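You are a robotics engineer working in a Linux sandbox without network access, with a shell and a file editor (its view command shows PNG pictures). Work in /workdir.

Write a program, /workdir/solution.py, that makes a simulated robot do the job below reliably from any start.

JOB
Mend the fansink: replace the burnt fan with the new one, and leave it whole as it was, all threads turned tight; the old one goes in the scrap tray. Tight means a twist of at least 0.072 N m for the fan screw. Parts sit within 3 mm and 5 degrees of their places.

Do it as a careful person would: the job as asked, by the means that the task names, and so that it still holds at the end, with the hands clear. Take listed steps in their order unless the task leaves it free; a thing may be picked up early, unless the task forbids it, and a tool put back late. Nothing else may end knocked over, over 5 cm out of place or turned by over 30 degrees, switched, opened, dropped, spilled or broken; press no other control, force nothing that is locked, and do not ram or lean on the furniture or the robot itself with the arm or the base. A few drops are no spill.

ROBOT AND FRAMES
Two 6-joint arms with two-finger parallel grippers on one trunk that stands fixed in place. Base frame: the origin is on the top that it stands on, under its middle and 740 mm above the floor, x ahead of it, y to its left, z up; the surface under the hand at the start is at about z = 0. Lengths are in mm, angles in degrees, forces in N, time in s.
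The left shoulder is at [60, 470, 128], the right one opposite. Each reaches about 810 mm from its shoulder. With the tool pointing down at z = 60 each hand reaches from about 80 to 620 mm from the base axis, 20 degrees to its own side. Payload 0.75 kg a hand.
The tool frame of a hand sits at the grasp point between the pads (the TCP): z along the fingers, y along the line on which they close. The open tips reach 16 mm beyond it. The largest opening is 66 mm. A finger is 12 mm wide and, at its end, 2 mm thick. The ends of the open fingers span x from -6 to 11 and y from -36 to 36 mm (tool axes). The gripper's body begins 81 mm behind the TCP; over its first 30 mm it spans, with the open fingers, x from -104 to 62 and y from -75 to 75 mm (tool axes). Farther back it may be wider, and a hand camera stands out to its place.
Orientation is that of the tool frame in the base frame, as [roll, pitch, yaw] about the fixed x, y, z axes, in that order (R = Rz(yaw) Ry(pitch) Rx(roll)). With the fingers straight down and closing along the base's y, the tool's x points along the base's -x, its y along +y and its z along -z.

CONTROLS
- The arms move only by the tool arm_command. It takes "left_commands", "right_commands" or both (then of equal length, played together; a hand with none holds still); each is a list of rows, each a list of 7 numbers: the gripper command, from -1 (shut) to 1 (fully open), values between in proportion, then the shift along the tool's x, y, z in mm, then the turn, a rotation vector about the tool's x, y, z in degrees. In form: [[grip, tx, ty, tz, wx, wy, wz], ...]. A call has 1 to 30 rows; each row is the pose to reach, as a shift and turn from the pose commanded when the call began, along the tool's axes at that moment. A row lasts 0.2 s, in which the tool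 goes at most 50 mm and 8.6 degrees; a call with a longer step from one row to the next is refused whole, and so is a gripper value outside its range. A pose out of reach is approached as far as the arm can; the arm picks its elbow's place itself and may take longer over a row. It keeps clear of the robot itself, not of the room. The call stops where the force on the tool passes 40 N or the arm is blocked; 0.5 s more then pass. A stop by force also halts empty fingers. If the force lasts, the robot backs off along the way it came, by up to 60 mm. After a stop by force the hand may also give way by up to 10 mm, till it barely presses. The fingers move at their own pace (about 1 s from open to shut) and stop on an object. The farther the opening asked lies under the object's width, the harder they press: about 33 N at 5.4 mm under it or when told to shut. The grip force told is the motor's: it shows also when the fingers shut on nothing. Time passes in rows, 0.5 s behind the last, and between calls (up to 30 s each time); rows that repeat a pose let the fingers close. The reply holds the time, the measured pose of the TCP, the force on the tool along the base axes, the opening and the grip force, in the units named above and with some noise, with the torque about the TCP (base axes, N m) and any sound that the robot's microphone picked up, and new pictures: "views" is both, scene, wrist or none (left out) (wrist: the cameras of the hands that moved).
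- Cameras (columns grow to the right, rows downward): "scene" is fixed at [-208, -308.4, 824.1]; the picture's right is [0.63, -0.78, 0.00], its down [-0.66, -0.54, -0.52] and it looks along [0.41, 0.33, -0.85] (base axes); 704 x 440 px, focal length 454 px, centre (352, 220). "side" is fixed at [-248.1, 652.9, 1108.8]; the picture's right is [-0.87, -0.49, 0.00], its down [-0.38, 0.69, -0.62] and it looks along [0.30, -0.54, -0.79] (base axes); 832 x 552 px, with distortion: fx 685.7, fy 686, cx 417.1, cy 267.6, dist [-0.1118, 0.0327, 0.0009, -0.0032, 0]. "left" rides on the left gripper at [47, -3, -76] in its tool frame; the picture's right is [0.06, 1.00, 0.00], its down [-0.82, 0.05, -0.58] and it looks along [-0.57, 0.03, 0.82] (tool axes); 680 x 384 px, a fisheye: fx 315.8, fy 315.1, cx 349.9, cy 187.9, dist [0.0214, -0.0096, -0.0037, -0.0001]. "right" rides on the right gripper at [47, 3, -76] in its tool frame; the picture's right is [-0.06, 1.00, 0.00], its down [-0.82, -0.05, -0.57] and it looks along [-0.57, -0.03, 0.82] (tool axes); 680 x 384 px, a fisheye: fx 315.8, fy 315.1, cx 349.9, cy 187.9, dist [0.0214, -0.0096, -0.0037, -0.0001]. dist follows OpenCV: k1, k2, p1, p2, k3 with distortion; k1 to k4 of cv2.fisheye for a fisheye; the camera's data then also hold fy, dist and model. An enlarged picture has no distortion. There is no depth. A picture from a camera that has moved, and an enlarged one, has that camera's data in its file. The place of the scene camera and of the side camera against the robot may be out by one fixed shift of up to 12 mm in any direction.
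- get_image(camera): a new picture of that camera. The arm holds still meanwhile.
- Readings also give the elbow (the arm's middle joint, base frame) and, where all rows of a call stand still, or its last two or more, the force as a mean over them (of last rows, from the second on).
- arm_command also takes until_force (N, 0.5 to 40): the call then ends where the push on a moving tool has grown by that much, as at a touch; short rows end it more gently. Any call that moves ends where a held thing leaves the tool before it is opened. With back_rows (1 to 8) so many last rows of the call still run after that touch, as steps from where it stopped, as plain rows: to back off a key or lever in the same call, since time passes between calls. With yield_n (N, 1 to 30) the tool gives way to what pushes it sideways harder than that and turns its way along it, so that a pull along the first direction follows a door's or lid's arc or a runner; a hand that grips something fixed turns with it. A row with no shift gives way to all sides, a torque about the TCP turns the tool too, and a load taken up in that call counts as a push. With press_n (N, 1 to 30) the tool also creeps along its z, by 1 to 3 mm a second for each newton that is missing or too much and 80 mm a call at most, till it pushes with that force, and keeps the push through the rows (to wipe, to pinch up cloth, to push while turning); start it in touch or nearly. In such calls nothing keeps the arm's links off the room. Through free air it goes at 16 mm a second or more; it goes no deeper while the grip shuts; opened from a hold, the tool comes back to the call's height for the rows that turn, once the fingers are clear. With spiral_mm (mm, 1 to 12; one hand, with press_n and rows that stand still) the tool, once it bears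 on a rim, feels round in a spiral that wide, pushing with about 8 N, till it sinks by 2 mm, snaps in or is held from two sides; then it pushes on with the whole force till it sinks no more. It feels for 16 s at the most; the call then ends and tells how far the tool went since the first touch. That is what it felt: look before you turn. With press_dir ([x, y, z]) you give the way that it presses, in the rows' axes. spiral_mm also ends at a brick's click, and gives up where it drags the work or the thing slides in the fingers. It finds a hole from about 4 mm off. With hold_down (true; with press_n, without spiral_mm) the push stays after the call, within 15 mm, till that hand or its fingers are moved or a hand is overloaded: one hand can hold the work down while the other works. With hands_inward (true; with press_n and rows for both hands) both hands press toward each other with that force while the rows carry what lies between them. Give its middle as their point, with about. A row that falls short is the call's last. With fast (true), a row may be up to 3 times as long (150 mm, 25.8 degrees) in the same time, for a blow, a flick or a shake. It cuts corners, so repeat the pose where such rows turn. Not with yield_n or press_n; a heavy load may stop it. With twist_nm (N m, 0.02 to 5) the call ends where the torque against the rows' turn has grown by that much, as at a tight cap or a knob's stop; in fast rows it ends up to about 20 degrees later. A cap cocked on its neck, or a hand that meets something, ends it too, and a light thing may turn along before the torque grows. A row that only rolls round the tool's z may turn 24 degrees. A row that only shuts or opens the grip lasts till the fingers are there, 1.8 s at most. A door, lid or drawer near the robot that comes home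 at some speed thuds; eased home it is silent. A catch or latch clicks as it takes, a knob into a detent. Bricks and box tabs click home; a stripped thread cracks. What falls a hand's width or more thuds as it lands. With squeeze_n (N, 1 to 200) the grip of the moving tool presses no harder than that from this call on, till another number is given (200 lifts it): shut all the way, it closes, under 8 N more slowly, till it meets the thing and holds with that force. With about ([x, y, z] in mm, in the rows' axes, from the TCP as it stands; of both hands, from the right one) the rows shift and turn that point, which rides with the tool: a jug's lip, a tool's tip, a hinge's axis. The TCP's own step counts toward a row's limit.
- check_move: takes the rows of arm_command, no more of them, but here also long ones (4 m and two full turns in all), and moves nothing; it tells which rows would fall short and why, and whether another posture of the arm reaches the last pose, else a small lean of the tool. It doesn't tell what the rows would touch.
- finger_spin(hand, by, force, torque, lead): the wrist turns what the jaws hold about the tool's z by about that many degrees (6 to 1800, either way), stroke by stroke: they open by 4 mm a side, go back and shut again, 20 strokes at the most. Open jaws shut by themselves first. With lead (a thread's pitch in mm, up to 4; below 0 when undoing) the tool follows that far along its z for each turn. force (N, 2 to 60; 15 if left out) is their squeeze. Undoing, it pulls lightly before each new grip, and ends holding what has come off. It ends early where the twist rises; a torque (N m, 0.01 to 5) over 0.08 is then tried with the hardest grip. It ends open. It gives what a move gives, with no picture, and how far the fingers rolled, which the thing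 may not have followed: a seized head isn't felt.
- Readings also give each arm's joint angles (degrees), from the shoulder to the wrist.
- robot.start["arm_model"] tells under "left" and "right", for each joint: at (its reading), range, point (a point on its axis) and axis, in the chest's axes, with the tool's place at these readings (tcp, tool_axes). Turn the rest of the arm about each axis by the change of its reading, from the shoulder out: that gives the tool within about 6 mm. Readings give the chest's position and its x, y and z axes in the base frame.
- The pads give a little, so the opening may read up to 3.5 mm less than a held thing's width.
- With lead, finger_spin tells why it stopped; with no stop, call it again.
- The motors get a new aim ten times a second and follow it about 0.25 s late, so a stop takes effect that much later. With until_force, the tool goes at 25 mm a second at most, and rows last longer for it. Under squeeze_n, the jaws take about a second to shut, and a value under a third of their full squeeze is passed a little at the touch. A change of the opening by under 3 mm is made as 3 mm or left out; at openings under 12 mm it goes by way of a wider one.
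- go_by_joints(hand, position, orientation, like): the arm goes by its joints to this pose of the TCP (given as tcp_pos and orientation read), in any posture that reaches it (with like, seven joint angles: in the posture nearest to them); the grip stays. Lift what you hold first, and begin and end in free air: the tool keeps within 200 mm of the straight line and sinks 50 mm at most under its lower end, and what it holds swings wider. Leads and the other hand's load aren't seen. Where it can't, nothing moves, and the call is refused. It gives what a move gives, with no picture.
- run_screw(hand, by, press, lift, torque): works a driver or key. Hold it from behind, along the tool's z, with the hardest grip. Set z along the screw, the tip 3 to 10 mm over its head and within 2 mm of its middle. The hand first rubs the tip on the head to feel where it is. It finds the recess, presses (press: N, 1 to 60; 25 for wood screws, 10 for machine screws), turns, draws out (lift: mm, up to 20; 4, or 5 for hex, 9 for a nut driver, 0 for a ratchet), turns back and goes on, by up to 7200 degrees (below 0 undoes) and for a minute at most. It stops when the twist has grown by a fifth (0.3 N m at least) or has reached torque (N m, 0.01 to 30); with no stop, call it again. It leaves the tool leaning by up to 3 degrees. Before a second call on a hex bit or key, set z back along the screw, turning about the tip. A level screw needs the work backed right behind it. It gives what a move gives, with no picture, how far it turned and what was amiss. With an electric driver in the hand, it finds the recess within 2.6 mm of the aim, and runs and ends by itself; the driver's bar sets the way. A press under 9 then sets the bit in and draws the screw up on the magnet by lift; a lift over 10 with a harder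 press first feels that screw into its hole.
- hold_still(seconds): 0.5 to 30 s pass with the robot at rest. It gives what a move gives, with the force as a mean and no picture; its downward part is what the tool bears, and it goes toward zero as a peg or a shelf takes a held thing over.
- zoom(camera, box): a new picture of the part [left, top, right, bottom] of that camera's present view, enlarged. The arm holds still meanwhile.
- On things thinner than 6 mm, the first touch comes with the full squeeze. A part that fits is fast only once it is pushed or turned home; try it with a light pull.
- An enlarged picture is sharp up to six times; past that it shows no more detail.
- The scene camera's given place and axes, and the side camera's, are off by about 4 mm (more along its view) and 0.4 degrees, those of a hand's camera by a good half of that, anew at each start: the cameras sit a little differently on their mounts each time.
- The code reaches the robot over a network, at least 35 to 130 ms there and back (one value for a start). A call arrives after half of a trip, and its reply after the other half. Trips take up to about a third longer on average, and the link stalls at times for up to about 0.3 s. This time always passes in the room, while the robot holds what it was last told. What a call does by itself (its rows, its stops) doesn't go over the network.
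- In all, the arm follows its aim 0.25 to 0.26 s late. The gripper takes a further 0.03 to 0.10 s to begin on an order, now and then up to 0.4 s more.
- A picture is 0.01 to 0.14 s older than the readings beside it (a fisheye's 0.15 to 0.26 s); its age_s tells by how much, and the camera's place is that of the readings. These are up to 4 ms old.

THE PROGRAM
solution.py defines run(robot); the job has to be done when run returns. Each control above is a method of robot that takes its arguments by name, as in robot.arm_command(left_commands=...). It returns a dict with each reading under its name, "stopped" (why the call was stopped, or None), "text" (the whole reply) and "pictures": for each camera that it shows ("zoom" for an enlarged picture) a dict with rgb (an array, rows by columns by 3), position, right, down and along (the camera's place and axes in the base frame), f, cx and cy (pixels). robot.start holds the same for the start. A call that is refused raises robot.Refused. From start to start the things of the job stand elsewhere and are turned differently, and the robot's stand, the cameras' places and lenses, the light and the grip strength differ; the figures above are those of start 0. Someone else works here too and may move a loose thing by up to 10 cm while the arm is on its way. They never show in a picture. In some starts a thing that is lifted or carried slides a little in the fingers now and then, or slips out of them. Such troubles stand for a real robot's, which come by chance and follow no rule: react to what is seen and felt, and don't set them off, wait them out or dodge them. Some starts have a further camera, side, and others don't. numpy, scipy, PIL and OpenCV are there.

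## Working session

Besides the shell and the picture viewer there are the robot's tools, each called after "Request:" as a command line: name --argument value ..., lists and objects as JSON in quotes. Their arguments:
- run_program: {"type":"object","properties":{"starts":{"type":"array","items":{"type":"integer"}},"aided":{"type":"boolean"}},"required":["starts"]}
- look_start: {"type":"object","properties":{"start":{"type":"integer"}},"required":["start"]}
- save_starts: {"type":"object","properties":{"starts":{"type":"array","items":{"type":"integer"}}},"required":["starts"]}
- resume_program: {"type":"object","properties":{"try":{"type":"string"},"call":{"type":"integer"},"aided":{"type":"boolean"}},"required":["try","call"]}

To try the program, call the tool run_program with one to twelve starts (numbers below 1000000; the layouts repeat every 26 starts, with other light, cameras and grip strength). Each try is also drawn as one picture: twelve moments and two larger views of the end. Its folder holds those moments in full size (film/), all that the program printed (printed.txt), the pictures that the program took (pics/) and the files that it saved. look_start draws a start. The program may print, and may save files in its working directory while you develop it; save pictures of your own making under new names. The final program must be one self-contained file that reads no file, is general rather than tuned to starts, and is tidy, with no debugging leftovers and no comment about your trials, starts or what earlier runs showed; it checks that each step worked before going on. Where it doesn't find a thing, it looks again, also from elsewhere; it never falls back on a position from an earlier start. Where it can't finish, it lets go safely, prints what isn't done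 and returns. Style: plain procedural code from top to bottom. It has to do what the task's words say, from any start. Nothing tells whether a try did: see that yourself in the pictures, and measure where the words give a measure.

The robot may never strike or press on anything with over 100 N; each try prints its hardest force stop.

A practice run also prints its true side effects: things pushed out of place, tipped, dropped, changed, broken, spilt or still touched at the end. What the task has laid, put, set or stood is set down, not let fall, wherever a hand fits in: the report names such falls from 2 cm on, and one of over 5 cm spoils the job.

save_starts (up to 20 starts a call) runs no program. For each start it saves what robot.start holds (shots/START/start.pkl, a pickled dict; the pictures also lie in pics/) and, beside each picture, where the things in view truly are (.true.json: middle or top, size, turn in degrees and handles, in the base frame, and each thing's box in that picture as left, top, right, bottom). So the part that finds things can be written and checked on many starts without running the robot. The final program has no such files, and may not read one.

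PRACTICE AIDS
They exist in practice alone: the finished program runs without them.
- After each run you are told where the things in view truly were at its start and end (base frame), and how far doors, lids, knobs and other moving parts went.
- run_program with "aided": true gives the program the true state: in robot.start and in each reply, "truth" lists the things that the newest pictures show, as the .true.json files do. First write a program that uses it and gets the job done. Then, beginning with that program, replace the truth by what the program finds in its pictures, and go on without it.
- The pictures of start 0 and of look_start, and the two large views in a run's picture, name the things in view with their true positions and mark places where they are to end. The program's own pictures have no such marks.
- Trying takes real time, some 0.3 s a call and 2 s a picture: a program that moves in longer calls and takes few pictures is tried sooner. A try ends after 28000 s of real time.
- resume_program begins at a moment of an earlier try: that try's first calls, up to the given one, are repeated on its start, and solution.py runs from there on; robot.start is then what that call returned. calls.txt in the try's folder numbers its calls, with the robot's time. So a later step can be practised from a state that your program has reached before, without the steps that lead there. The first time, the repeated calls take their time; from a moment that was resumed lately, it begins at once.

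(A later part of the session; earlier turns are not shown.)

Request:
run_program --starts '[1,2,3,6,10,13,19,21,22,23,24,25]' --aided true

```text
start 1: the program ran to its end; ended at 623 s after 501 calls; force stops 0; side effects: none; picture: runs/022_start1/film.png
truly, at the start (base frame, mm): server heat sink middle [110.0, -50.0, 39.0], turned -90.0 degrees; new fan middle [99.0, -233.0, 13.0], turned 16.0 degrees; finger guard middle [110.0, -50.0, 66.0], turned -90.0 degrees; fan screw middle [134.0, -75.0, 54.0], turned -90.0 degrees; burnt fan middle [110.0, -50.0, 51.0], turned -90.0 degrees; scrap tray top [104.0, 216.0, 4.0], turned -53.0 degrees; fansink leaflet middle [363.0, 201.0, 133.0], turned -97.0 degrees; cold plate leaflet middle [346.0, -258.0, 133.0], turned 90.0 degrees; dust cap middle [535.0, 121.0, 10.0], turned 90.0 degrees; dust cap middle [535.0, 179.0, 10.0], turned 90.0 degrees; scrap tray middle [104.0, 216.0, 18.0], turned -53.0 degrees; short cross screwdriver middle [-10.0, -283.0, 69.0], turned -90.0 degrees; manifold block middle [580.0, -355.0, 8.0], turned 90.0 degrees; copper base plate middle [580.0, -210.0, 9.0], turned 90.0 degrees; skived fin insert middle [695.0, 0.0, 7.0], turned 90.0 degrees; skived fin insert middle [695.0, -75.0, 7.0], turned 90.0 degrees
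truly, at the end (base frame, mm): server heat sink middle [110.0, -50.0, 39.0], turned -91.0 degrees; new fan middle [110.0, -50.0, 50.0], turned -91.0 degrees; finger guard middle [110.0, -50.0, 66.0], turned -91.0 degrees; fan screw middle [86.0, -25.0, 54.0], turned 121.0 degrees; fan screw middle [134.0, -75.0, 54.0], turned 145.0 degrees; burnt fan middle [115.0, 215.0, 17.0], turned -90.0 degrees; scrap tray top [104.0, 216.0, 4.0], turned -53.0 degrees; short cross screwdriver middle [-10.0, -283.0, 69.0], turned -90.0 degrees; scrap tray middle [104.0, 216.0, 18.0], turned -53.0 degrees; fansink leaflet middle [363.0, 201.0, 133.0], turned -97.0 degrees; cold plate leaflet middle [346.0, -258.0, 133.0], turned 90.0 degrees
The fansink is mended.

start 2: the program ran to its end; ended at 712 s after 583 calls; force stops 0; side effects: none; picture: runs/022_start2/film.png
truly, at the start (base frame, mm): server heat sink middle [110.0, 0.0, 39.0], turned -90.0 degrees; new fan middle [107.0, -288.0, 13.0], turned -47.0 degrees; finger guard middle [110.0, 0.0, 66.0], turned -90.0 degrees; fan screw middle [134.0, -25.0, 54.0], turned -90.0 degrees; burnt fan middle [110.0, 0.0, 51.0], turned -90.0 degrees; scrap tray top [96.0, 246.0, 4.0], turned -92.0 degrees; cold plate leaflet middle [336.0, -210.0, 133.0], turned 90.0 degrees; fansink leaflet middle [339.0, 281.0, 133.0], turned -75.0 degrees; scrap tray middle [96.0, 246.0, 18.0], turned -92.0 degrees; hose fitting middle [615.0, 176.0, 23.0], turned 90.0 degrees; hose fitting middle [615.0, 224.0, 23.0], turned 90.0 degrees; short cross screwdriver middle [-10.0, -233.0, 69.0], turned -90.0 degrees; copper base plate middle [580.0, -160.0, 9.0], turned 90.0 degrees; manifold block middle [580.0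, -305.0, 8.0], turned 90.0 degrees; skived fin insert middle [695.0, 50.0, 7.0], turned 90.0 degrees; skived fin insert middle [695.0, -25.0, 7.0], turned 90.0 degrees
truly, at the end (base frame, mm): server heat sink middle [110.0, 0.0, 39.0], turned -90.0 degrees; new fan middle [110.0, 0.0, 51.0], turned -90.0 degrees; finger guard middle [110.0, 0.0, 66.0], turned -90.0 degrees; fan screw middle [85.0, 25.0, 54.0], turned 98.0 degrees; fan screw middle [134.0, -25.0, 54.0], turned 127.0 degrees; burnt fan middle [91.0, 246.0, 17.0], turned -91.0 degrees; scrap tray top [96.0, 246.0, 4.0], turned -92.0 degrees; short cross screwdriver middle [-10.0, -233.0, 69.0], turned -90.0 degrees; scrap tray middle [96.0, 246.0, 18.0], turned -92.0 degrees; fansink leaflet middle [339.0, 281.0, 133.0], turned -75.0 degrees; cold plate leaflet middle [336.0, -210.0, 133.0], turned 90.0 degrees
The fansink is mended.

start 3: the program ran to its end; ended at 681 s after 541 calls; force stops 0; side effects: none; picture: runs/022_start3/film.png
truly, at the start (base frame, mm): server heat sink middle [110.0, 0.0, 39.0], turned -90.0 degrees; new fan middle [150.0, -161.0, 13.0], turned 67.0 degrees; finger guard middle [110.0, 0.0, 66.0], turned -90.0 degrees; fan screw middle [86.0, 24.0, 54.0], turned -90.0 degrees; fan screw middle [134.0, -25.0, 54.0], turned -90.0 degrees; burnt fan middle [110.0, 0.0, 51.0], turned -90.0 degrees; scrap tray top [25.0, 174.0, 4.0], turned -74.0 degrees; cold plate leaflet middle [336.0, -210.0, 133.0], turned 90.0 degrees; fansink leaflet middle [290.0, 296.0, 133.0], turned -93.0 degrees; dust cap middle [535.0, 171.0, 10.0], turned 90.0 degrees; dust cap middle [535.0, 229.0, 10.0], turned 90.0 degrees; hose fitting middle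 [615.0, 176.0, 23.0], turned 90.0 degrees; hex driver middle [602.0, 340.0, 69.0], turned 90.0 degrees; hose fitting middle [615.0, 224.0, 23.0], turned 90.0 degrees; copper base plate middle [580.0, -160.0, 9.0], turned 90.0 degrees; socket screw middle [695.0, 155.0, 18.0], turned 90.0 degrees
truly, at the end (base frame, mm): server heat sink middle [110.0, 0.0, 39.0], turned -91.0 degrees; new fan middle [110.0, 0.0, 51.0], turned -91.0 degrees; finger guard middle [110.0, 0.0, 66.0], turned -91.0 degrees; fan screw middle [86.0, 25.0, 54.0], turned 126.0 degrees; fan screw middle [134.0, -25.0, 54.0], turned 128.0 degrees; burnt fan middle [32.0, 172.0, 17.0], turned -90.0 degrees; scrap tray top [25.0, 174.0, 4.0], turned -74.0 degrees; short cross screwdriver middle [-10.0, -233.0, 69.0], turned -90.0 degrees; fansink leaflet middle [290.0, 296.0, 133.0], turned -93.0 degrees; scrap tray middle [25.0, 174.0, 18.0], turned -74.0 degrees; cold plate leaflet middle [336.0, -210.0, 133.0], turned 90.0 degrees
The fansink is mended.

start 6: the program ran to its end; ended at 342 s after 247 calls; force stops 0; side effects: none; picture: runs/022_start6/film.png
truly, at the start (base frame, mm): server heat sink middle [110.0, 0.0, 39.0], turned -90.0 degrees; new fan middle [99.0, -296.0, 13.0], turned 6.0 degrees; finger guard middle [110.0, 0.0, 66.0], turned -90.0 degrees; burnt fan middle [110.0, 0.0, 51.0], turned -90.0 degrees; scrap tray top [54.0, 206.0, 4.0], turned -81.0 degrees; cold plate leaflet middle [336.0, -210.0, 133.0], turned 90.0 degrees; dust cap middle [535.0, 171.0, 10.0], turned 90.0 degrees; fansink leaflet middle [330.0, 289.0, 133.0], turned -101.0 degrees; dust cap middle [535.0, 229.0, 10.0], turned 90.0 degrees; hose fitting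 middle [615.0, 176.0, 23.0], turned 90.0 degrees; hose fitting middle [615.0, 224.0, 23.0], turned 90.0 degrees; copper base plate middle [580.0, -160.0, 9.0], turned 90.0 degrees; manifold block middle [580.0, -305.0, 8.0], turned 90.0 degrees; hex driver middle [602.0, 340.0, 69.0], turned 90.0 degrees; skived fin insert middle [695.0, 50.0, 7.0], turned 90.0 degrees; socket screw middle [695.0, 185.0, 18.0], turned 90.0 degrees
truly, at the end (base frame, mm): server heat sink middle [110.0, 0.0, 39.0], turned -90.0 degrees; new fan middle [97.0, -297.0, 13.0], turned 6.0 degrees; finger guard middle [56.0, 210.0, 33.0], turned -89.0 degrees; fan screw middle [81.0, 185.0, 24.0], turned 158.0 degrees; burnt fan middle [56.0, 210.0, 17.0], turned -89.0 degrees; scrap tray top [54.0, 206.0, 4.0], turned -81.0 degrees; short cross screwdriver middle [-10.0, -233.0, 69.0], turned -90.0 degrees; scrap tray middle [54.0, 206.0, 18.0], turned -81.0 degrees; fansink leaflet middle [330.0, 289.0, 133.0], turned -101.0 degrees; cold plate leaflet middle [336.0, -210.0, 133.0], turned 90.0 degrees
Stopped: the wrist cannot turn that far. Not done: fit the new fan, put the guard back, tighten the screws.

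start 10: the program ran to its end; ended at 677 s after 531 calls; force stops 0; side effects: none; picture: runs/022_start10/film.png
truly, at the start (base frame, mm): server heat sink middle [110.0, -50.0, 39.0], turned -90.0 degrees; new fan middle [134.0, -285.0, 13.0], turned -27.0 degrees; finger guard middle [110.0, -50.0, 66.0], turned -90.0 degrees; fan screw middle [85.0, -26.0, 54.0], turned -90.0 degrees; fan screw middle [134.0, -75.0, 54.0], turned -90.0 degrees; burnt fan middle [110.0, -50.0, 51.0], turned -90.0 degrees; scrap tray top [72.0, 170.0, 4.0], turned -60.0 degrees; cold plate leaflet middle [349.0, -267.0, 133.0], turned 93.0 degrees; fansink leaflet middle [303.0, 244.0, 133.0], turned -94.0 degrees; short cross screwdriver middle [-10.0, -283.0, 69.0], turned -90.0 degrees; scrap tray middle [72.0, 170.0, 18.0], turned -60.0 degrees; dust cap middle [535.0, 121.0, 10.0], turned 90.0 degrees; dust cap middle [535.0, 179.0, 10.0], turned 90.0 degrees; hose fitting middle [615.0, 126.0, 23.0], turned 90.0 degrees; copper base plate middle [580.0, -210.0, 9.0], turned 90.0 degrees; manifold block middle [580.0, -355.0, 8.0], turned 90.0 degrees
truly, at the end (base frame, mm): server heat sink middle [110.0, -50.0, 39.0], turned -90.0 degrees; new fan middle [110.0, -50.0, 50.0], turned -90.0 degrees; finger guard middle [110.0, -50.0, 66.0], turned -90.0 degrees; fan screw middle [86.0, -25.0, 54.0], turned 127.0 degrees; fan screw middle [134.0, -75.0, 54.0], turned 57.0 degrees; burnt fan middle [75.0, 171.0, 17.0], turned -90.0 degrees; scrap tray top [72.0, 170.0, 4.0], turned -60.0 degrees; short cross screwdriver middle [-10.0, -283.0, 69.0], turned -90.0 degrees; fansink leaflet middle [303.0, 244.0, 133.0], turned -94.0 degrees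; scrap tray middle [72.0, 170.0, 18.0], turned -60.0 degrees; cold plate leaflet middle [349.0, -267.0, 133.0], turned 93.0 degrees
The fansink is mended.

start 13: the program ran to its end; ended at 648 s after 541 calls; force stops 0; side effects: none; picture: runs/022_start13/film.png
truly, at the start (base frame, mm): server heat sink middle [110.0, 0.0, 39.0], turned -90.0 degrees; new fan middle [112.0, -232.0, 13.0], turned -136.0 degrees; finger guard middle [110.0, 0.0, 66.0], turned -90.0 degrees; fan screw middle [86.0, 24.0, 54.0], turned -90.0 degrees; fan screw middle [134.0, -25.0, 54.0], turned -90.0 degrees; burnt fan middle [110.0, 0.0, 51.0], turned -90.0 degrees; scrap tray top [13.0, 253.0, 4.0], turned -91.0 degrees; cold plate leaflet middle [336.0, -210.0, 133.0], turned 90.0 degrees; fansink leaflet middle [338.0, 247.0, 133.0], turned -80.0 degrees; copper base plate middle [580.0, -160.0, 9.0], turned 90.0 degrees; hose fitting middle [615.0, 224.0, 23.0], turned 90.0 degrees; manifold block middle [580.0, -305.0, 8.0], turned 90.0 degrees; short cross screwdriver middle [-10.0, -233.0, 69.0], turned -90.0 degrees; scrap tray middle [13.0, 253.0, 18.0], turned -91.0 degrees; fibre gasket middle [685.0, -160.0, 18.0], turned 90.0 degrees; skived fin insert middle [695.0, -25.0, 7.0], turned 90.0 degrees
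truly, at the end (base frame, mm): server heat sink middle [110.0, 0.0, 39.0], turned -90.0 degrees; new fan middle [110.0, 0.0, 51.0], turned -90.0 degrees; finger guard middle [110.0, 0.0, 66.0], turned -90.0 degrees; fan screw middle [86.0, 25.0, 54.0], turned 125.0 degrees; fan screw middle [134.0, -24.0, 54.0], turned 131.0 degrees; burnt fan middle [10.0, 252.0, 17.0], turned -90.0 degrees; scrap tray top [13.0, 253.0, 4.0], turned -91.0 degrees; short cross screwdriver middle [-10.0, -233.0, 69.0], turned -90.0 degrees; scrap tray middle [13.0, 253.0, 18.0], turned -91.0 degrees; fansink leaflet middle [338.0, 247.0, 133.0], turned -80.0 degrees; cold plate leaflet middle [336.0, -210.0, 133.0], turned 90.0 degrees
The fansink is mended.

start 19: the program ran to its end; ended at 681 s after 522 calls; force stops 0; side effects: none; picture: runs/022_start19/film.png
truly, at the start (base frame, mm): server heat sink middle [110.0, 0.0, 39.0], turned -90.0 degrees; new fan middle [67.0, -248.0, 13.0], turned -16.0 degrees; finger guard middle [110.0, 0.0, 66.0], turned -90.0 degrees; burnt fan middle [110.0, 0.0, 51.0], turned -90.0 degrees; scrap tray top [45.0, 205.0, 4.0], turned -65.0 degrees; fansink leaflet middle [316.0, 294.0, 133.0], turned -74.0 degrees; cold plate leaflet middle [336.0, -210.0, 133.0], turned 90.0 degrees; dust cap middle [535.0, 171.0, 10.0], turned 90.0 degrees; manifold block middle [580.0, -305.0, 8.0], turned 90.0 degrees; hose fitting middle [615.0, 176.0, 23.0], turned 90.0 degrees; hose fitting middle [615.0, 224.0, 23.0], turned 90.0 degrees; hex driver middle [601.0, 341.0, 69.0], turned 90.0 degrees; scrap tray middle [45.0, 205.0, 18.0], turned -65.0 degrees; copper base plate middle [580.0, -160.0, 9.0], turned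 90.0 degrees; skived fin insert middle [695.0, 50.0, 7.0], turned 90.0 degrees
truly, at the end (base frame, mm): server heat sink middle [110.0, 0.0, 39.0], turned -90.0 degrees; new fan middle [110.0, 0.0, 51.0], turned -90.0 degrees; finger guard middle [110.0, 0.0, 66.0], turned -90.0 degrees; fan screw middle [86.0, 25.0, 54.0], turned 132.0 degrees; fan screw middle [134.0, -25.0, 54.0], turned 137.0 degrees; burnt fan middle [46.0, 203.0, 17.0], turned -90.0 degrees; scrap tray top [45.0, 205.0, 4.0], turned -65.0 degrees; short cross screwdriver middle [-10.0, -233.0, 69.0], turned -90.0 degrees; fansink leaflet middle [316.0, 294.0, 133.0], turned -74.0 degrees; scrap tray middle [45.0, 205.0, 18.0], turned -65.0 degrees; cold plate leaflet middle [336.0, -210.0, 133.0], turned 90.0 degrees
The fansink is mended.

start 21: the program ran to its end; ended at 699 s after 542 calls; force stops 0; side effects: none; picture: runs/022_start21/film.png
truly, at the start (base frame, mm): server heat sink middle [110.0, 0.0, 39.0], turned -90.0 degrees; new fan middle [142.0, -141.0, 13.0], turned -59.0 degrees; finger guard middle [110.0, 0.0, 66.0], turned -90.0 degrees; fan screw middle [86.0, 24.0, 54.0], turned -90.0 degrees; fan screw middle [134.0, -25.0, 54.0], turned -90.0 degrees; burnt fan middle [110.0, 0.0, 51.0], turned -90.0 degrees; scrap tray top [5.0, 248.0, 4.0], turned -85.0 degrees; fansink leaflet middle [340.0, 233.0, 133.0], turned -88.0 degrees; cold plate leaflet middle [336.0, -210.0, 133.0], turned 90.0 degrees; hex driver middle [602.0, 340.0, 69.0], turned 90.0 degrees; hose fitting middle [615.0, 224.0, 23.0], turned 90.0 degrees; copper base plate middle [580.0, -160.0, 9.0], turned 90.0 degrees; manifold block middle [580.0, -305.0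, 8.0], turned 90.0 degrees; socket screw middle [695.0, 215.0, 18.0], turned 90.0 degrees; scrap tray middle [5.0, 248.0, 18.0], turned -85.0 degrees; short cross screwdriver middle [-10.0, -233.0, 69.0], turned -90.0 degrees
truly, at the end (base frame, mm): server heat sink middle [110.0, 0.0, 39.0], turned -90.0 degrees; new fan middle [110.0, 0.0, 51.0], turned -90.0 degrees; finger guard middle [110.0, 1.0, 66.0], turned -90.0 degrees; fan screw middle [86.0, 25.0, 54.0], turned 90.0 degrees; fan screw middle [134.0, -25.0, 54.0], turned 130.0 degrees; burnt fan middle [4.0, 245.0, 17.0], turned -90.0 degrees; scrap tray top [5.0, 248.0, 4.0], turned -85.0 degrees; short cross screwdriver middle [-10.0, -233.0, 69.0], turned -90.0 degrees; scrap tray middle [5.0, 248.0, 18.0], turned -85.0 degrees; fansink leaflet middle [340.0, 233.0, 133.0], turned -88.0 degrees; cold plate leaflet middle [336.0, -210.0, 133.0], turned 90.0 degrees
The fansink is mended.

start 22: the program ran to its end; ended at 659 s after 551 calls; force stops 0; side effects: none; picture: runs/022_start22/film.png
truly, at the start (base frame, mm): server heat sink middle [110.0, 0.0, 39.0], turned -90.0 degrees; new fan middle [124.0, -143.0, 13.0], turned -119.0 degrees; finger guard middle [110.0, 0.0, 66.0], turned -90.0 degrees; burnt fan middle [110.0, 0.0, 51.0], turned -90.0 degrees; scrap tray top [49.0, 245.0, 4.0], turned -68.0 degrees; fansink leaflet middle [306.0, 294.0, 133.0], turned -84.0 degrees; hex driver middle [601.0, 341.0, 69.0], turned 90.0 degrees; dust cap middle [535.0, 229.0, 10.0], turned 90.0 degrees; dust cap middle [535.0, 171.0, 10.0], turned 90.0 degrees; hose fitting middle [615.0, 224.0, 23.0], turned 90.0 degrees; cold plate leaflet middle [336.0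, -210.0, 133.0], turned 90.0 degrees; hose fitting middle [615.0, 176.0, 23.0], turned 90.0 degrees; manifold block middle [580.0, -305.0, 8.0], turned 90.0 degrees; socket screw middle [695.0, 245.0, 18.0], turned 90.0 degrees; socket screw middle [695.0, 215.0, 18.0], turned 90.0 degrees; socket screw middle [695.0, 185.0, 18.0], turned 90.0 degrees
truly, at the end (base frame, mm): server heat sink middle [110.0, 0.0, 39.0], turned -91.0 degrees; new fan middle [110.0, 0.0, 51.0], turned -91.0 degrees; finger guard middle [110.0, 0.0, 66.0], turned -91.0 degrees; fan screw middle [86.0, 25.0, 54.0], turned 128.0 degrees; fan screw middle [134.0, -25.0, 54.0], turned 129.0 degrees; burnt fan middle [47.0, 242.0, 17.0], turned -90.0 degrees; scrap tray top [49.0, 245.0, 4.0], turned -68.0 degrees; short cross screwdriver middle [-10.0, -233.0, 69.0], turned -90.0 degrees; fansink leaflet middle [306.0, 294.0, 133.0], turned -84.0 degrees; scrap tray middle [49.0, 245.0, 18.0], turned -68.0 degrees; cold plate leaflet middle [336.0, -210.0, 133.0], turned 90.0 degrees
The fansink is mended.

start 23: the program ran to its end; ended at 346 s after 270 calls; force stops 0; side effects: none; picture: runs/022_start23/film.png
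truly, at the start (base frame, mm): server heat sink middle [110.0, 0.0, 39.0], turned -90.0 degrees; new fan middle [153.0, -171.0, 13.0], turned 82.0 degrees; finger guard middle [110.0, 0.0, 66.0], turned -90.0 degrees; burnt fan middle [110.0, 0.0, 51.0], turned -90.0 degrees; scrap tray top [52.0, 222.0, 4.0], turned -128.0 degrees; fansink leaflet middle [281.0, 286.0, 133.0], turned -91.0 degrees; dust cap middle [535.0, 171.0, 10.0], turned 90.0 degrees; dust cap middle [535.0, 229.0, 10.0], turned 90.0 degrees; cold plate leaflet middle [336.0, -210.0, 133.0], turned 90.0 degrees; hex driver middle [601.0, 341.0, 69.0], turned 90.0 degrees; hose fitting middle [615.0, 176.0, 23.0], turned 90.0 degrees; hose fitting middle [615.0, 224.0, 23.0], turned 90.0 degrees; manifold block middle [580.0, -305.0, 8.0], turned 90.0 degrees; scrap tray middle [52.0, 222.0, 18.0], turned -128.0 degrees; skived fin insert middle [695.0, 50.0, 7.0], turned 90.0 degrees; copper base plate middle [580.0, -160.0, 9.0], turned 90.0 degrees
truly, at the end (base frame, mm): server heat sink middle [110.0, 0.0, 39.0], turned -90.0 degrees; new fan middle [153.0, -172.0, 13.0], turned 82.0 degrees; finger guard middle [49.0, 219.0, 33.0], turned -90.0 degrees; fan screw middle [24.0, 243.0, 24.0], turned 143.0 degrees; fan screw middle [73.0, 194.0, 24.0], turned 146.0 degrees; burnt fan middle [49.0, 219.0, 17.0], turned -90.0 degrees; scrap tray top [52.0, 222.0, 4.0], turned -128.0 degrees; short cross screwdriver middle [-10.0, -233.0, 69.0], turned -90.0 degrees; fansink leaflet middle [281.0, 286.0, 133.0], turned -91.0 degrees; scrap tray middle [52.0, 222.0, 18.0], turned -128.0 degrees; cold plate leaflet middle [336.0, -210.0, 133.0], turned 90.0 degrees
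Stopped: the wrist cannot turn that far. Not done: fit the new fan, put the guard back, tighten the screws.

start 24: the program ran to its end; ended at 663 s after 550 calls; force stops 0; side effects: none; picture: runs/022_start24/film.png
truly, at the start (base frame, mm): server heat sink middle [110.0, 0.0, 39.0], turned -90.0 degrees; new fan middle [85.0, -207.0, 13.0], turned -65.0 degrees; finger guard middle [110.0, 0.0, 66.0], turned -90.0 degrees; fan screw middle [86.0, 24.0, 54.0], turned -90.0 degrees; fan screw middle [134.0, -25.0, 54.0], turned -90.0 degrees; burnt fan middle [110.0, 0.0, 51.0], turned -90.0 degrees; scrap tray top [76.0, 191.0, 4.0], turned -81.0 degrees; cold plate leaflet middle [336.0, -210.0, 133.0], turned 90.0 degrees; fansink leaflet middle [352.0, 264.0, 133.0], turned -85.0 degrees; scrap tray middle [76.0, 191.0, 18.0], turned -81.0 degrees; copper base plate middle [580.0, -160.0, 9.0], turned 90.0 degrees; short cross screwdriver middle [-10.0, -233.0, 69.0], turned -90.0 degrees; hose fitting middle [615.0, 176.0, 23.0], turned 90.0 degrees; manifold block middle [580.0, -305.0, 8.0], turned 90.0 degrees; fibre gasket middle [685.0, -160.0, 18.0], turned 90.0 degrees
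truly, at the end (base frame, mm): server heat sink middle [110.0, 0.0, 39.0], turned -91.0 degrees; new fan middle [110.0, 0.0, 51.0], turned -91.0 degrees; finger guard middle [110.0, 0.0, 66.0], turned -91.0 degrees; fan screw middle [86.0, 25.0, 54.0], turned 123.0 degrees; fan screw middle [134.0, -25.0, 54.0], turned 112.0 degrees; burnt fan middle [80.0, 192.0, 17.0], turned -89.0 degrees; scrap tray top [76.0, 191.0, 4.0], turned -81.0 degrees; short cross screwdriver middle [-10.0, -233.0, 69.0], turned -90.0 degrees; scrap tray middle [76.0, 191.0, 18.0], turned -81.0 degrees; fansink leaflet middle [352.0, 264.0, 133.0], turned -85.0 degrees; cold plate leaflet middle [336.0, -210.0, 133.0], turned 90.0 degrees
The fansink is mended.

start 25: the program ran to its end; ended at 662 s after 534 calls; force stops 0; side effects: none; picture: runs/022_start25/film.png
truly, at the start (base frame, mm): server heat sink middle [110.0, 0.0, 39.0], turned -90.0 degrees; new fan middle [161.0, -246.0, 13.0], turned 130.0 degrees; finger guard middle [110.0, 0.0, 66.0], turned -90.0 degrees; fan screw middle [86.0, 24.0, 54.0], turned -90.0 degrees; fan screw middle [134.0, -25.0, 54.0], turned -90.0 degrees; burnt fan middle [110.0, 0.0, 51.0], turned -90.0 degrees; scrap tray top [129.0, 219.0, 4.0], turned -84.0 degrees; cold plate leaflet middle [336.0, -210.0, 133.0], turned 90.0 degrees; fansink leaflet middle [365.0, 296.0, 133.0], turned -96.0 degrees; copper base plate middle [580.0, -160.0, 9.0], turned 90.0 degrees; dust cap middle [535.0, 171.0, 10.0], turned 90.0 degrees; scrap tray middle [129.0, 219.0, 18.0], turned -84.0 degrees; dust cap middle [535.0, 229.0, 10.0], turned 90.0 degrees; manifold block middle [580.0, -305.0, 8.0], turned 90.0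 degrees; hose fitting middle [615.0, 176.0, 23.0], turned 90.0 degrees; fibre gasket middle [685.0, -160.0, 18.0], turned 90.0 degrees
truly, at the end (base frame, mm): server heat sink middle [110.0, 0.0, 39.0], turned -91.0 degrees; new fan middle [110.0, 0.0, 51.0], turned -91.0 degrees; finger guard middle [110.0, 0.0, 66.0], turned -91.0 degrees; fan screw middle [86.0, 25.0, 54.0], turned 154.0 degrees; fan screw middle [134.0, -25.0, 54.0], turned 128.0 degrees; burnt fan middle [133.0, 218.0, 17.0], turned -90.0 degrees; scrap tray top [129.0, 219.0, 4.0], turned -84.0 degrees; short cross screwdriver middle [-10.0, -233.0, 69.0], turned -90.0 degrees; scrap tray middle [129.0, 219.0, 18.0], turned -84.0 degrees; cold plate leaflet middle [336.0, -210.0, 133.0], turned 90.0 degrees; fansink leaflet middle [365.0, 296.0, 133.0], turned -96.0 degrees
The fansink is mended.
```

```bash
cd /workdir && wc -l src/* && cat mk.sh && cat src/a_base.py src/b_arm.py
```

```text
   56 src/a_base.py
  234 src/b_arm.py
  214 src/c_eye.py
   74 src/d_parts.py
   33 src/dev.py
  177 src/e_find.py
  164 src/f_screws.py
  161 src/g_carry.py
  181 src/h_job.py
 1294 total
#!/bin/bash
cat src/[a-z]_*.py src/dev.py $1 > solution.py; python3 -c "import ast;ast.parse(open('solution.py').read())"
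python3 - <<'PY'
import ast,builtins
src=open('/workdir/solution.py').read(); t=ast.parse(src)
defined={n.name for n in ast.walk(t) if isinstance(n,(ast.FunctionDef,ast.ClassDef,ast.ExceptHandler))}|{n.id for n in ast.walk(t) if isinstance(n,ast.Name) and isinstance(n.ctx,ast.Store)}|{a.arg for n in ast.walk(t) if isinstance(n,ast.arguments) for a in n.args+[x for x in (n.vararg,n.kwarg) if x]}|set(dir(builtins))|{'np','cv2','Rotation','pickle'}
used={n.id for n in ast.walk(t) if isinstance(n,ast.Name) and isinstance(n.ctx,ast.Load)}
print('undefined',used-defined,'unused',[n.name for n in t.body if isinstance(n,ast.FunctionDef) and n.name not in used])
PY
import cv2
import numpy as np
from scipy.spatial.transform import Rotation

inv = np.linalg.inv
norm = np.linalg.norm


class Trouble(Exception):
    """A step could not be done."""


# ---------------------------------------------------------------- poses

def frame(R=np.eye(3), p=(0, 0, 0)):
    T = np.eye(4)
    T[:3, :3], T[:3, 3] = R, p
    return T


def turn(vector):
    return Rotation.from_rotvec(vector, degrees=True).as_matrix()


def rotvec(T):
    return Rotation.from_matrix(T[:3, :3]).as_rotvec(degrees=True)


def apply(T, points):
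    return np.asarray(points, float) @ T[:3, :3].T + T[:3, 3]


def upright(x, y, z=0.0, yaw=0.0):
    return frame(turn([0, 0, yaw]), (x, y, z))


def shifted(T, by):
    return frame(T[:3, :3], T[:3, 3] + by)


def yaw_of(T):
    return float(np.degrees(np.arctan2(T[1, 0], T[0, 0])))


def levelled(T, z):
    return upright(T[0, 3], T[1, 3], z, yaw_of(T))


def wrap(angle, period=360.0):
    return (angle + period / 2) % period - period / 2


def gap(goal, T):
    """Shift and turn (base axes) that take the pose T to the goal."""
    return np.r_[goal[:3, 3] - T[:3, 3], rotvec(goal @ inv(T))]


# ---------------------------------------------------------------- the arms

TIP = np.array([0.0, 0.0, 16.0])       # the fingers' ends in the tool frame
OPENING = 66.0
CRUISE = 200.0                         # the tool's height on long ways
JOINTS = [0, 1, 3, 4, 5, 6]
PLAY = np.array([0.18, 0.72, 0.28, 0.16, 0.26, 0.12])   # half of each joint's dead band


def new_hand(robot, name):
    """All that is known of one arm: its model, its readings and its errors."""
    model = robot.start["arm_model"][name]
    chest = np.array(robot.start["chest position"], float)
    axes = np.array(model["axis"], float)[JOINTS]
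    hand = {
        "robot": robot, "name": name, "grip": 1.0, "slack": np.zeros(6),
        "axes": axes / norm(axes, axis=1, keepdims=True),
        "points": np.array(model["point"], float)[JOINTS] + chest,
        "at": np.array(model["at"], float)[JOINTS],
        "range": np.array(model["range"], float)[JOINTS],
        "home": frame(nearest_rotation(np.array(model["tool_axes"]).T), model["tcp"] + chest),
        "offsets": np.zeros(6), "residue": np.zeros(6), "sightings": [],
    }
    hand["told_mount"] = inv(hand["home"]) @ camera_pose(robot.start["pictures"][name])
    hand["mount"] = hand["told_mount"]
    take_readings(hand, robot.start)
    return hand


def nearest_rotation(M):
    U, _, V = np.linalg.svd(M)
    return U @ V


def camera_pose(picture):
    axes = np.array([picture["right"], picture["down"], picture["along"]]).T
    return frame(nearest_rotation(axes), picture["position"])


def forward(hand, q):
    """The tool's pose at the joint angles q, and its Jacobian (per degree)."""
    T, axes, points = np.eye(4), [], []
    for axis, point, R in zip(hand["axes"], hand["points"], turn(hand["axes"] * (q - hand["at"])[:, None])):
        axes.append(T[:3, :3] @ axis)
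        points.append(apply(T, point))
        T = T @ frame(R, point - R @ point)
    T = T @ hand["home"]
    return T, np.vstack([np.radians(np.cross(axes, T[:3, 3] - points)).T, np.transpose(axes)])


def joints_for(hand, T, q):
    for _ in range(20):
        here, J = forward(hand, q)
        step = np.linalg.solve(J.T @ J + 1e-4 * np.eye(6), J.T @ gap(T, here))
        q = q + step / max(1.0, np.abs(step).max() / 20)
        if np.abs(step).max() < 1e-3:
            break
    return q


def take_readings(hand, reply):
    name = hand["name"]
    R = Rotation.from_euler("xyz", reply[name + "_orientation"], degrees=True).as_matrix()
    read = frame(R, reply[name + "_tcp_pos"])
    hand["q"] = joints_for(hand, read, np.array(reply[name + "_joint angles"], float)[JOINTS])
    hand["width"] = reply[name + "_gripper_width"]
    hand["force"] = np.array(reply.get(name + "_mean force", reply[name + "_contact_force"]))
    hand["torque"] = np.array(reply[name + "_wrist_torque"])


def tool(hand, q=None):
    """Where the tool truly is, as far as the pictures have shown."""
    T = forward(hand, (hand["q"] if q is None else q) + hand["offsets"])[0]
    return frame(turn(hand["residue"][3:]) @ T[:3, :3], T[:3, 3] + hand["residue"][:3])


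def joints_to_reach(hand, goal, q):
    bare = frame(turn(-hand["residue"][3:]) @ goal[:3, :3], goal[:3, 3] - hand["residue"][:3])
    return joints_for(hand, bare, q + hand["offsets"]) - hand["offsets"]


def anchor(hand, q, true_tool, learn=True):
    """Take in a measured pose of the tool at the readings q; all such sightings give the joints' offsets."""
    if learn:
        hand["sightings"].append((q, true_tool))
        weight = np.array([2.0, 2.0, 2.0, 4.0, 4.0, 4.0]) / np.sqrt(1 + len(hand["sightings"]) / 4)
        doubt = np.array([4.0, 1.5, 1.5, 2.5, 2.5, 3.0, 20.0, 20.0, 4.0])
        for _ in range(3):
            H, g = np.diag(doubt ** -2), -np.r_[hand["offsets"], 0, 0, 0] / doubt ** 2
            for seen_at, seen in hand["sightings"]:
                T, J = forward(hand, seen_at + hand["offsets"])
                A = np.c_[J, np.eye(6, 3)] * weight[:, None]
                H, g = H + A.T @ A, g + A.T @ (gap(seen, T) * weight)
            hand["offsets"] = hand["offsets"] + np.linalg.solve(H, g)[:6]
    hand["residue"] = gap(true_tool, forward(hand, q + hand["offsets"])[0])


def pointing_down(tip, facing):
    """The tool's pose with the fingers' ends at tip and the camera on the side `facing`."""
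    return frame(turn([0, 0, facing]) @ np.diag([1.0, -1.0, -1.0]), tip) @ frame(p=-TIP)


def tip_of(hand):
    return apply(tool(hand), TIP)


def path_to(hand, goal, step, q):
    """Joint angles along the straight way to the goal, with the wrist's roll kept in range."""
    start = tool(hand, q)
    for extra in (0, -360, 360):
        relative = inv(start) @ goal
        roll = np.degrees(np.arctan2(relative[1, 0] - relative[0, 1], relative[0, 0] + relative[1, 1]))
        lean = rotvec(relative[:3, :3] @ turn([0, 0, -roll]))
        roll += extra
        if abs(roll) > 350:
            continue
        shift = goal[:3, 3] - start[:3, 3]
        count = int(max(1, np.ceil(max(norm(shift) / step, np.hypot(roll, norm(lean)) / 7.0))))
        path = [q]
        for share in np.arange(1, count + 1) / count:
            R = start[:3, :3] @ turn(lean * share) @ turn([0, 0, roll * share])
            path.append(joints_to_reach(hand, frame(R, start[:3, 3] + shift * share), path[-1]))
        if abs(path[-1][5]) < hand["range"][5, 1] - 2:
            return path[1:]
    raise Trouble("the wrist cannot turn that far")


def row(hand, T):
    return [hand["grip"], *map(float, T[:3, 3]), *map(float, rotvec(T))]


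def command(hand, rows, **options):
    reply = hand["robot"].arm_command(**{hand["name"] + "_commands": rows}, **options)
    take_readings(hand, reply)
    note(hand, reply)
    return reply


def follow(hand, path, **options):
    """Run through joint angles, aiming past each joint's dead band. Gives why it stopped, or None."""
    for first in range(0, len(path), 30):
        part, before = path[first:first + 30], hand["q"]
        aimed = inv(forward(hand, before + hand["slack"])[0])
        rows, slack, last = [], hand["slack"], before
        for q in part:
            slack = np.clip(slack + PLAY * (q - last) / 0.06, -PLAY, PLAY) if len(path) > 1 \
                else PLAY * np.tanh((q - last) / np.where((q - last) * slack > 0, 0.04, 0.1))
            rows.append(row(hand, aimed @ forward(hand, q + slack)[0]))
            last = q
        stopped = command(hand, rows, **options)["stopped"]
        if stopped:
            hand["slack"] = np.zeros(6)
            return stopped
        moved, slack = hand["q"] - before, slack + part[-1] - hand["q"]
        trust = 0.4 * np.clip((np.abs(moved) - 0.08) / 0.1, 0, 1)
        sliding = PLAY * np.sign(moved if len(part) < 3 else hand["q"] - part[-3])
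        hand["slack"] = np.clip(slack + trust * (sliding - slack), -PLAY - 0.12, PLAY + 0.12)
    return None


def move(hand, *goals, step=35.0, **options):
    path = [hand["q"]]
    for goal in goals:
        path += path_to(hand, goal, step, path[-1])
    return follow(hand, path[1:], **options)


def rise(hand, z, step=12.0):
    """Take the fingers' ends straight up to the height z."""
    if z > tip_of(hand)[2]:
        move(hand, shifted(tool(hand), (0, 0, z - tip_of(hand)[2])), step=step)


def travel(hand, goal, step=35.0):
    """Go round the trunk to a pose, up first and down last."""
    start = tool(hand)
    z = float(np.median([start[2, 3], goal[2, 3], CRUISE]))
    a, b = complex(*start[:2, 3]), complex(*goal[:2, 3])
    middle = np.sqrt(abs(a) * abs(b)) * np.exp(0.5j * (np.angle(a) + np.angle(b)))
    way = [frame(start[:3, :3], (a.real, a.imag, z))] if z > start[2, 3] + 10 else []
    if abs(np.angle(a) - np.angle(b)) > 0.6:
        way.append(frame(start[:3, :3], (middle.real, middle.imag, z)))
    if z > goal[2, 3] + 10:
        way.append(frame(goal[:3, :3], (b.real, b.imag, z)))
    return move(hand, *way, goal, step=step)


def settle(hand, goal, point=TIP, across=0.5, height=0.6, angle=0.8, pace=3.0, tries=12):
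    """Nudge the arm until a point that rides with the tool is at its place. Tells whether it got there."""
    wound = np.zeros(6)
    first = int(abs(apply(goal, point) - apply(tool(hand), point))[2] / pace)
    for attempt in range(-first, tries + 1):
        T, before = tool(hand), hand["q"]
        miss, lean = apply(goal, point) - apply(T, point), rotvec(goal @ inv(T))
        ease = 1 + max(attempt, 0) / tries
        trace("  settle", hand["name"], attempt, miss, lean, hand["slack"])
        if norm(miss[:2]) < across * ease and abs(miss[2]) < height * ease and norm(lean) < angle * ease:
            return True
        if attempt == tries:
            return False
        miss[2] = np.clip(miss[2], -pace, pace)
        J = forward(hand, before + hand["offsets"])[1]
        J[:3] += np.radians(np.cross(J[3:].T, T[:3, :3] @ point)).T
        weight = 1 / np.array([across, across, min(height, 1.0), angle, angle, angle])
        A, cost = J * weight[:, None], np.array([1.0, 0.5, 0.5, 0.3, 0.5, 0.3])
        wanted = A.T @ (np.r_[miss, lean] * weight)
        nudge = np.linalg.solve(A.T @ A + np.diag(cost), wanted)
        if norm(lean) < angle * ease:          # reversing a joint with much play is what costs accuracy
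            cost = cost + (nudge * hand["slack"] < 0) * 40 * PLAY ** 2
            nudge = np.linalg.solve(A.T @ A + np.diag(cost), wanted)
        nudge *= 0.85 / max(1.0, norm(miss) / 6, norm(lean) / 5)
        if follow(hand, [before + nudge]):
            return False
        stuck = np.abs(hand["q"] - before) < 0.3 * np.abs(nudge)
        more = np.clip(wound + 0.7 * nudge * stuck, -0.4, 0.4) - wound
        wound, hand["slack"] = wound + more, hand["slack"] - more


def roll(hand, width, by=0.0):
    """Set the fingers, then roll the wrist, with the other joints' aims in the middle of their dead bands."""
    before, others = hand["q"], np.array([1, 1, 1, 1, 1, 0])
    centred = inv(forward(hand, before + hand["slack"] * others)[0]) @ forward(hand, before)[0]
    rows = [row(hand, centred)]
    hand["grip"] = float(np.clip(2 * width / OPENING - 1, -1, 1))
    count = max(1, int(np.ceil(abs(by) / 23.5)))
    rows += [row(hand, centred @ upright(0, 0, 0, by * k / count)) for k in range(count + 1)]
    stopped = command(hand, rows)["stopped"]
    hand["slack"] = np.zeros(6) if stopped else np.clip((before - hand["q"]) * others, -PLAY, PLAY)
    return stopped


def facing_of(hand):
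    return yaw_of(tool(hand)) % 360
```

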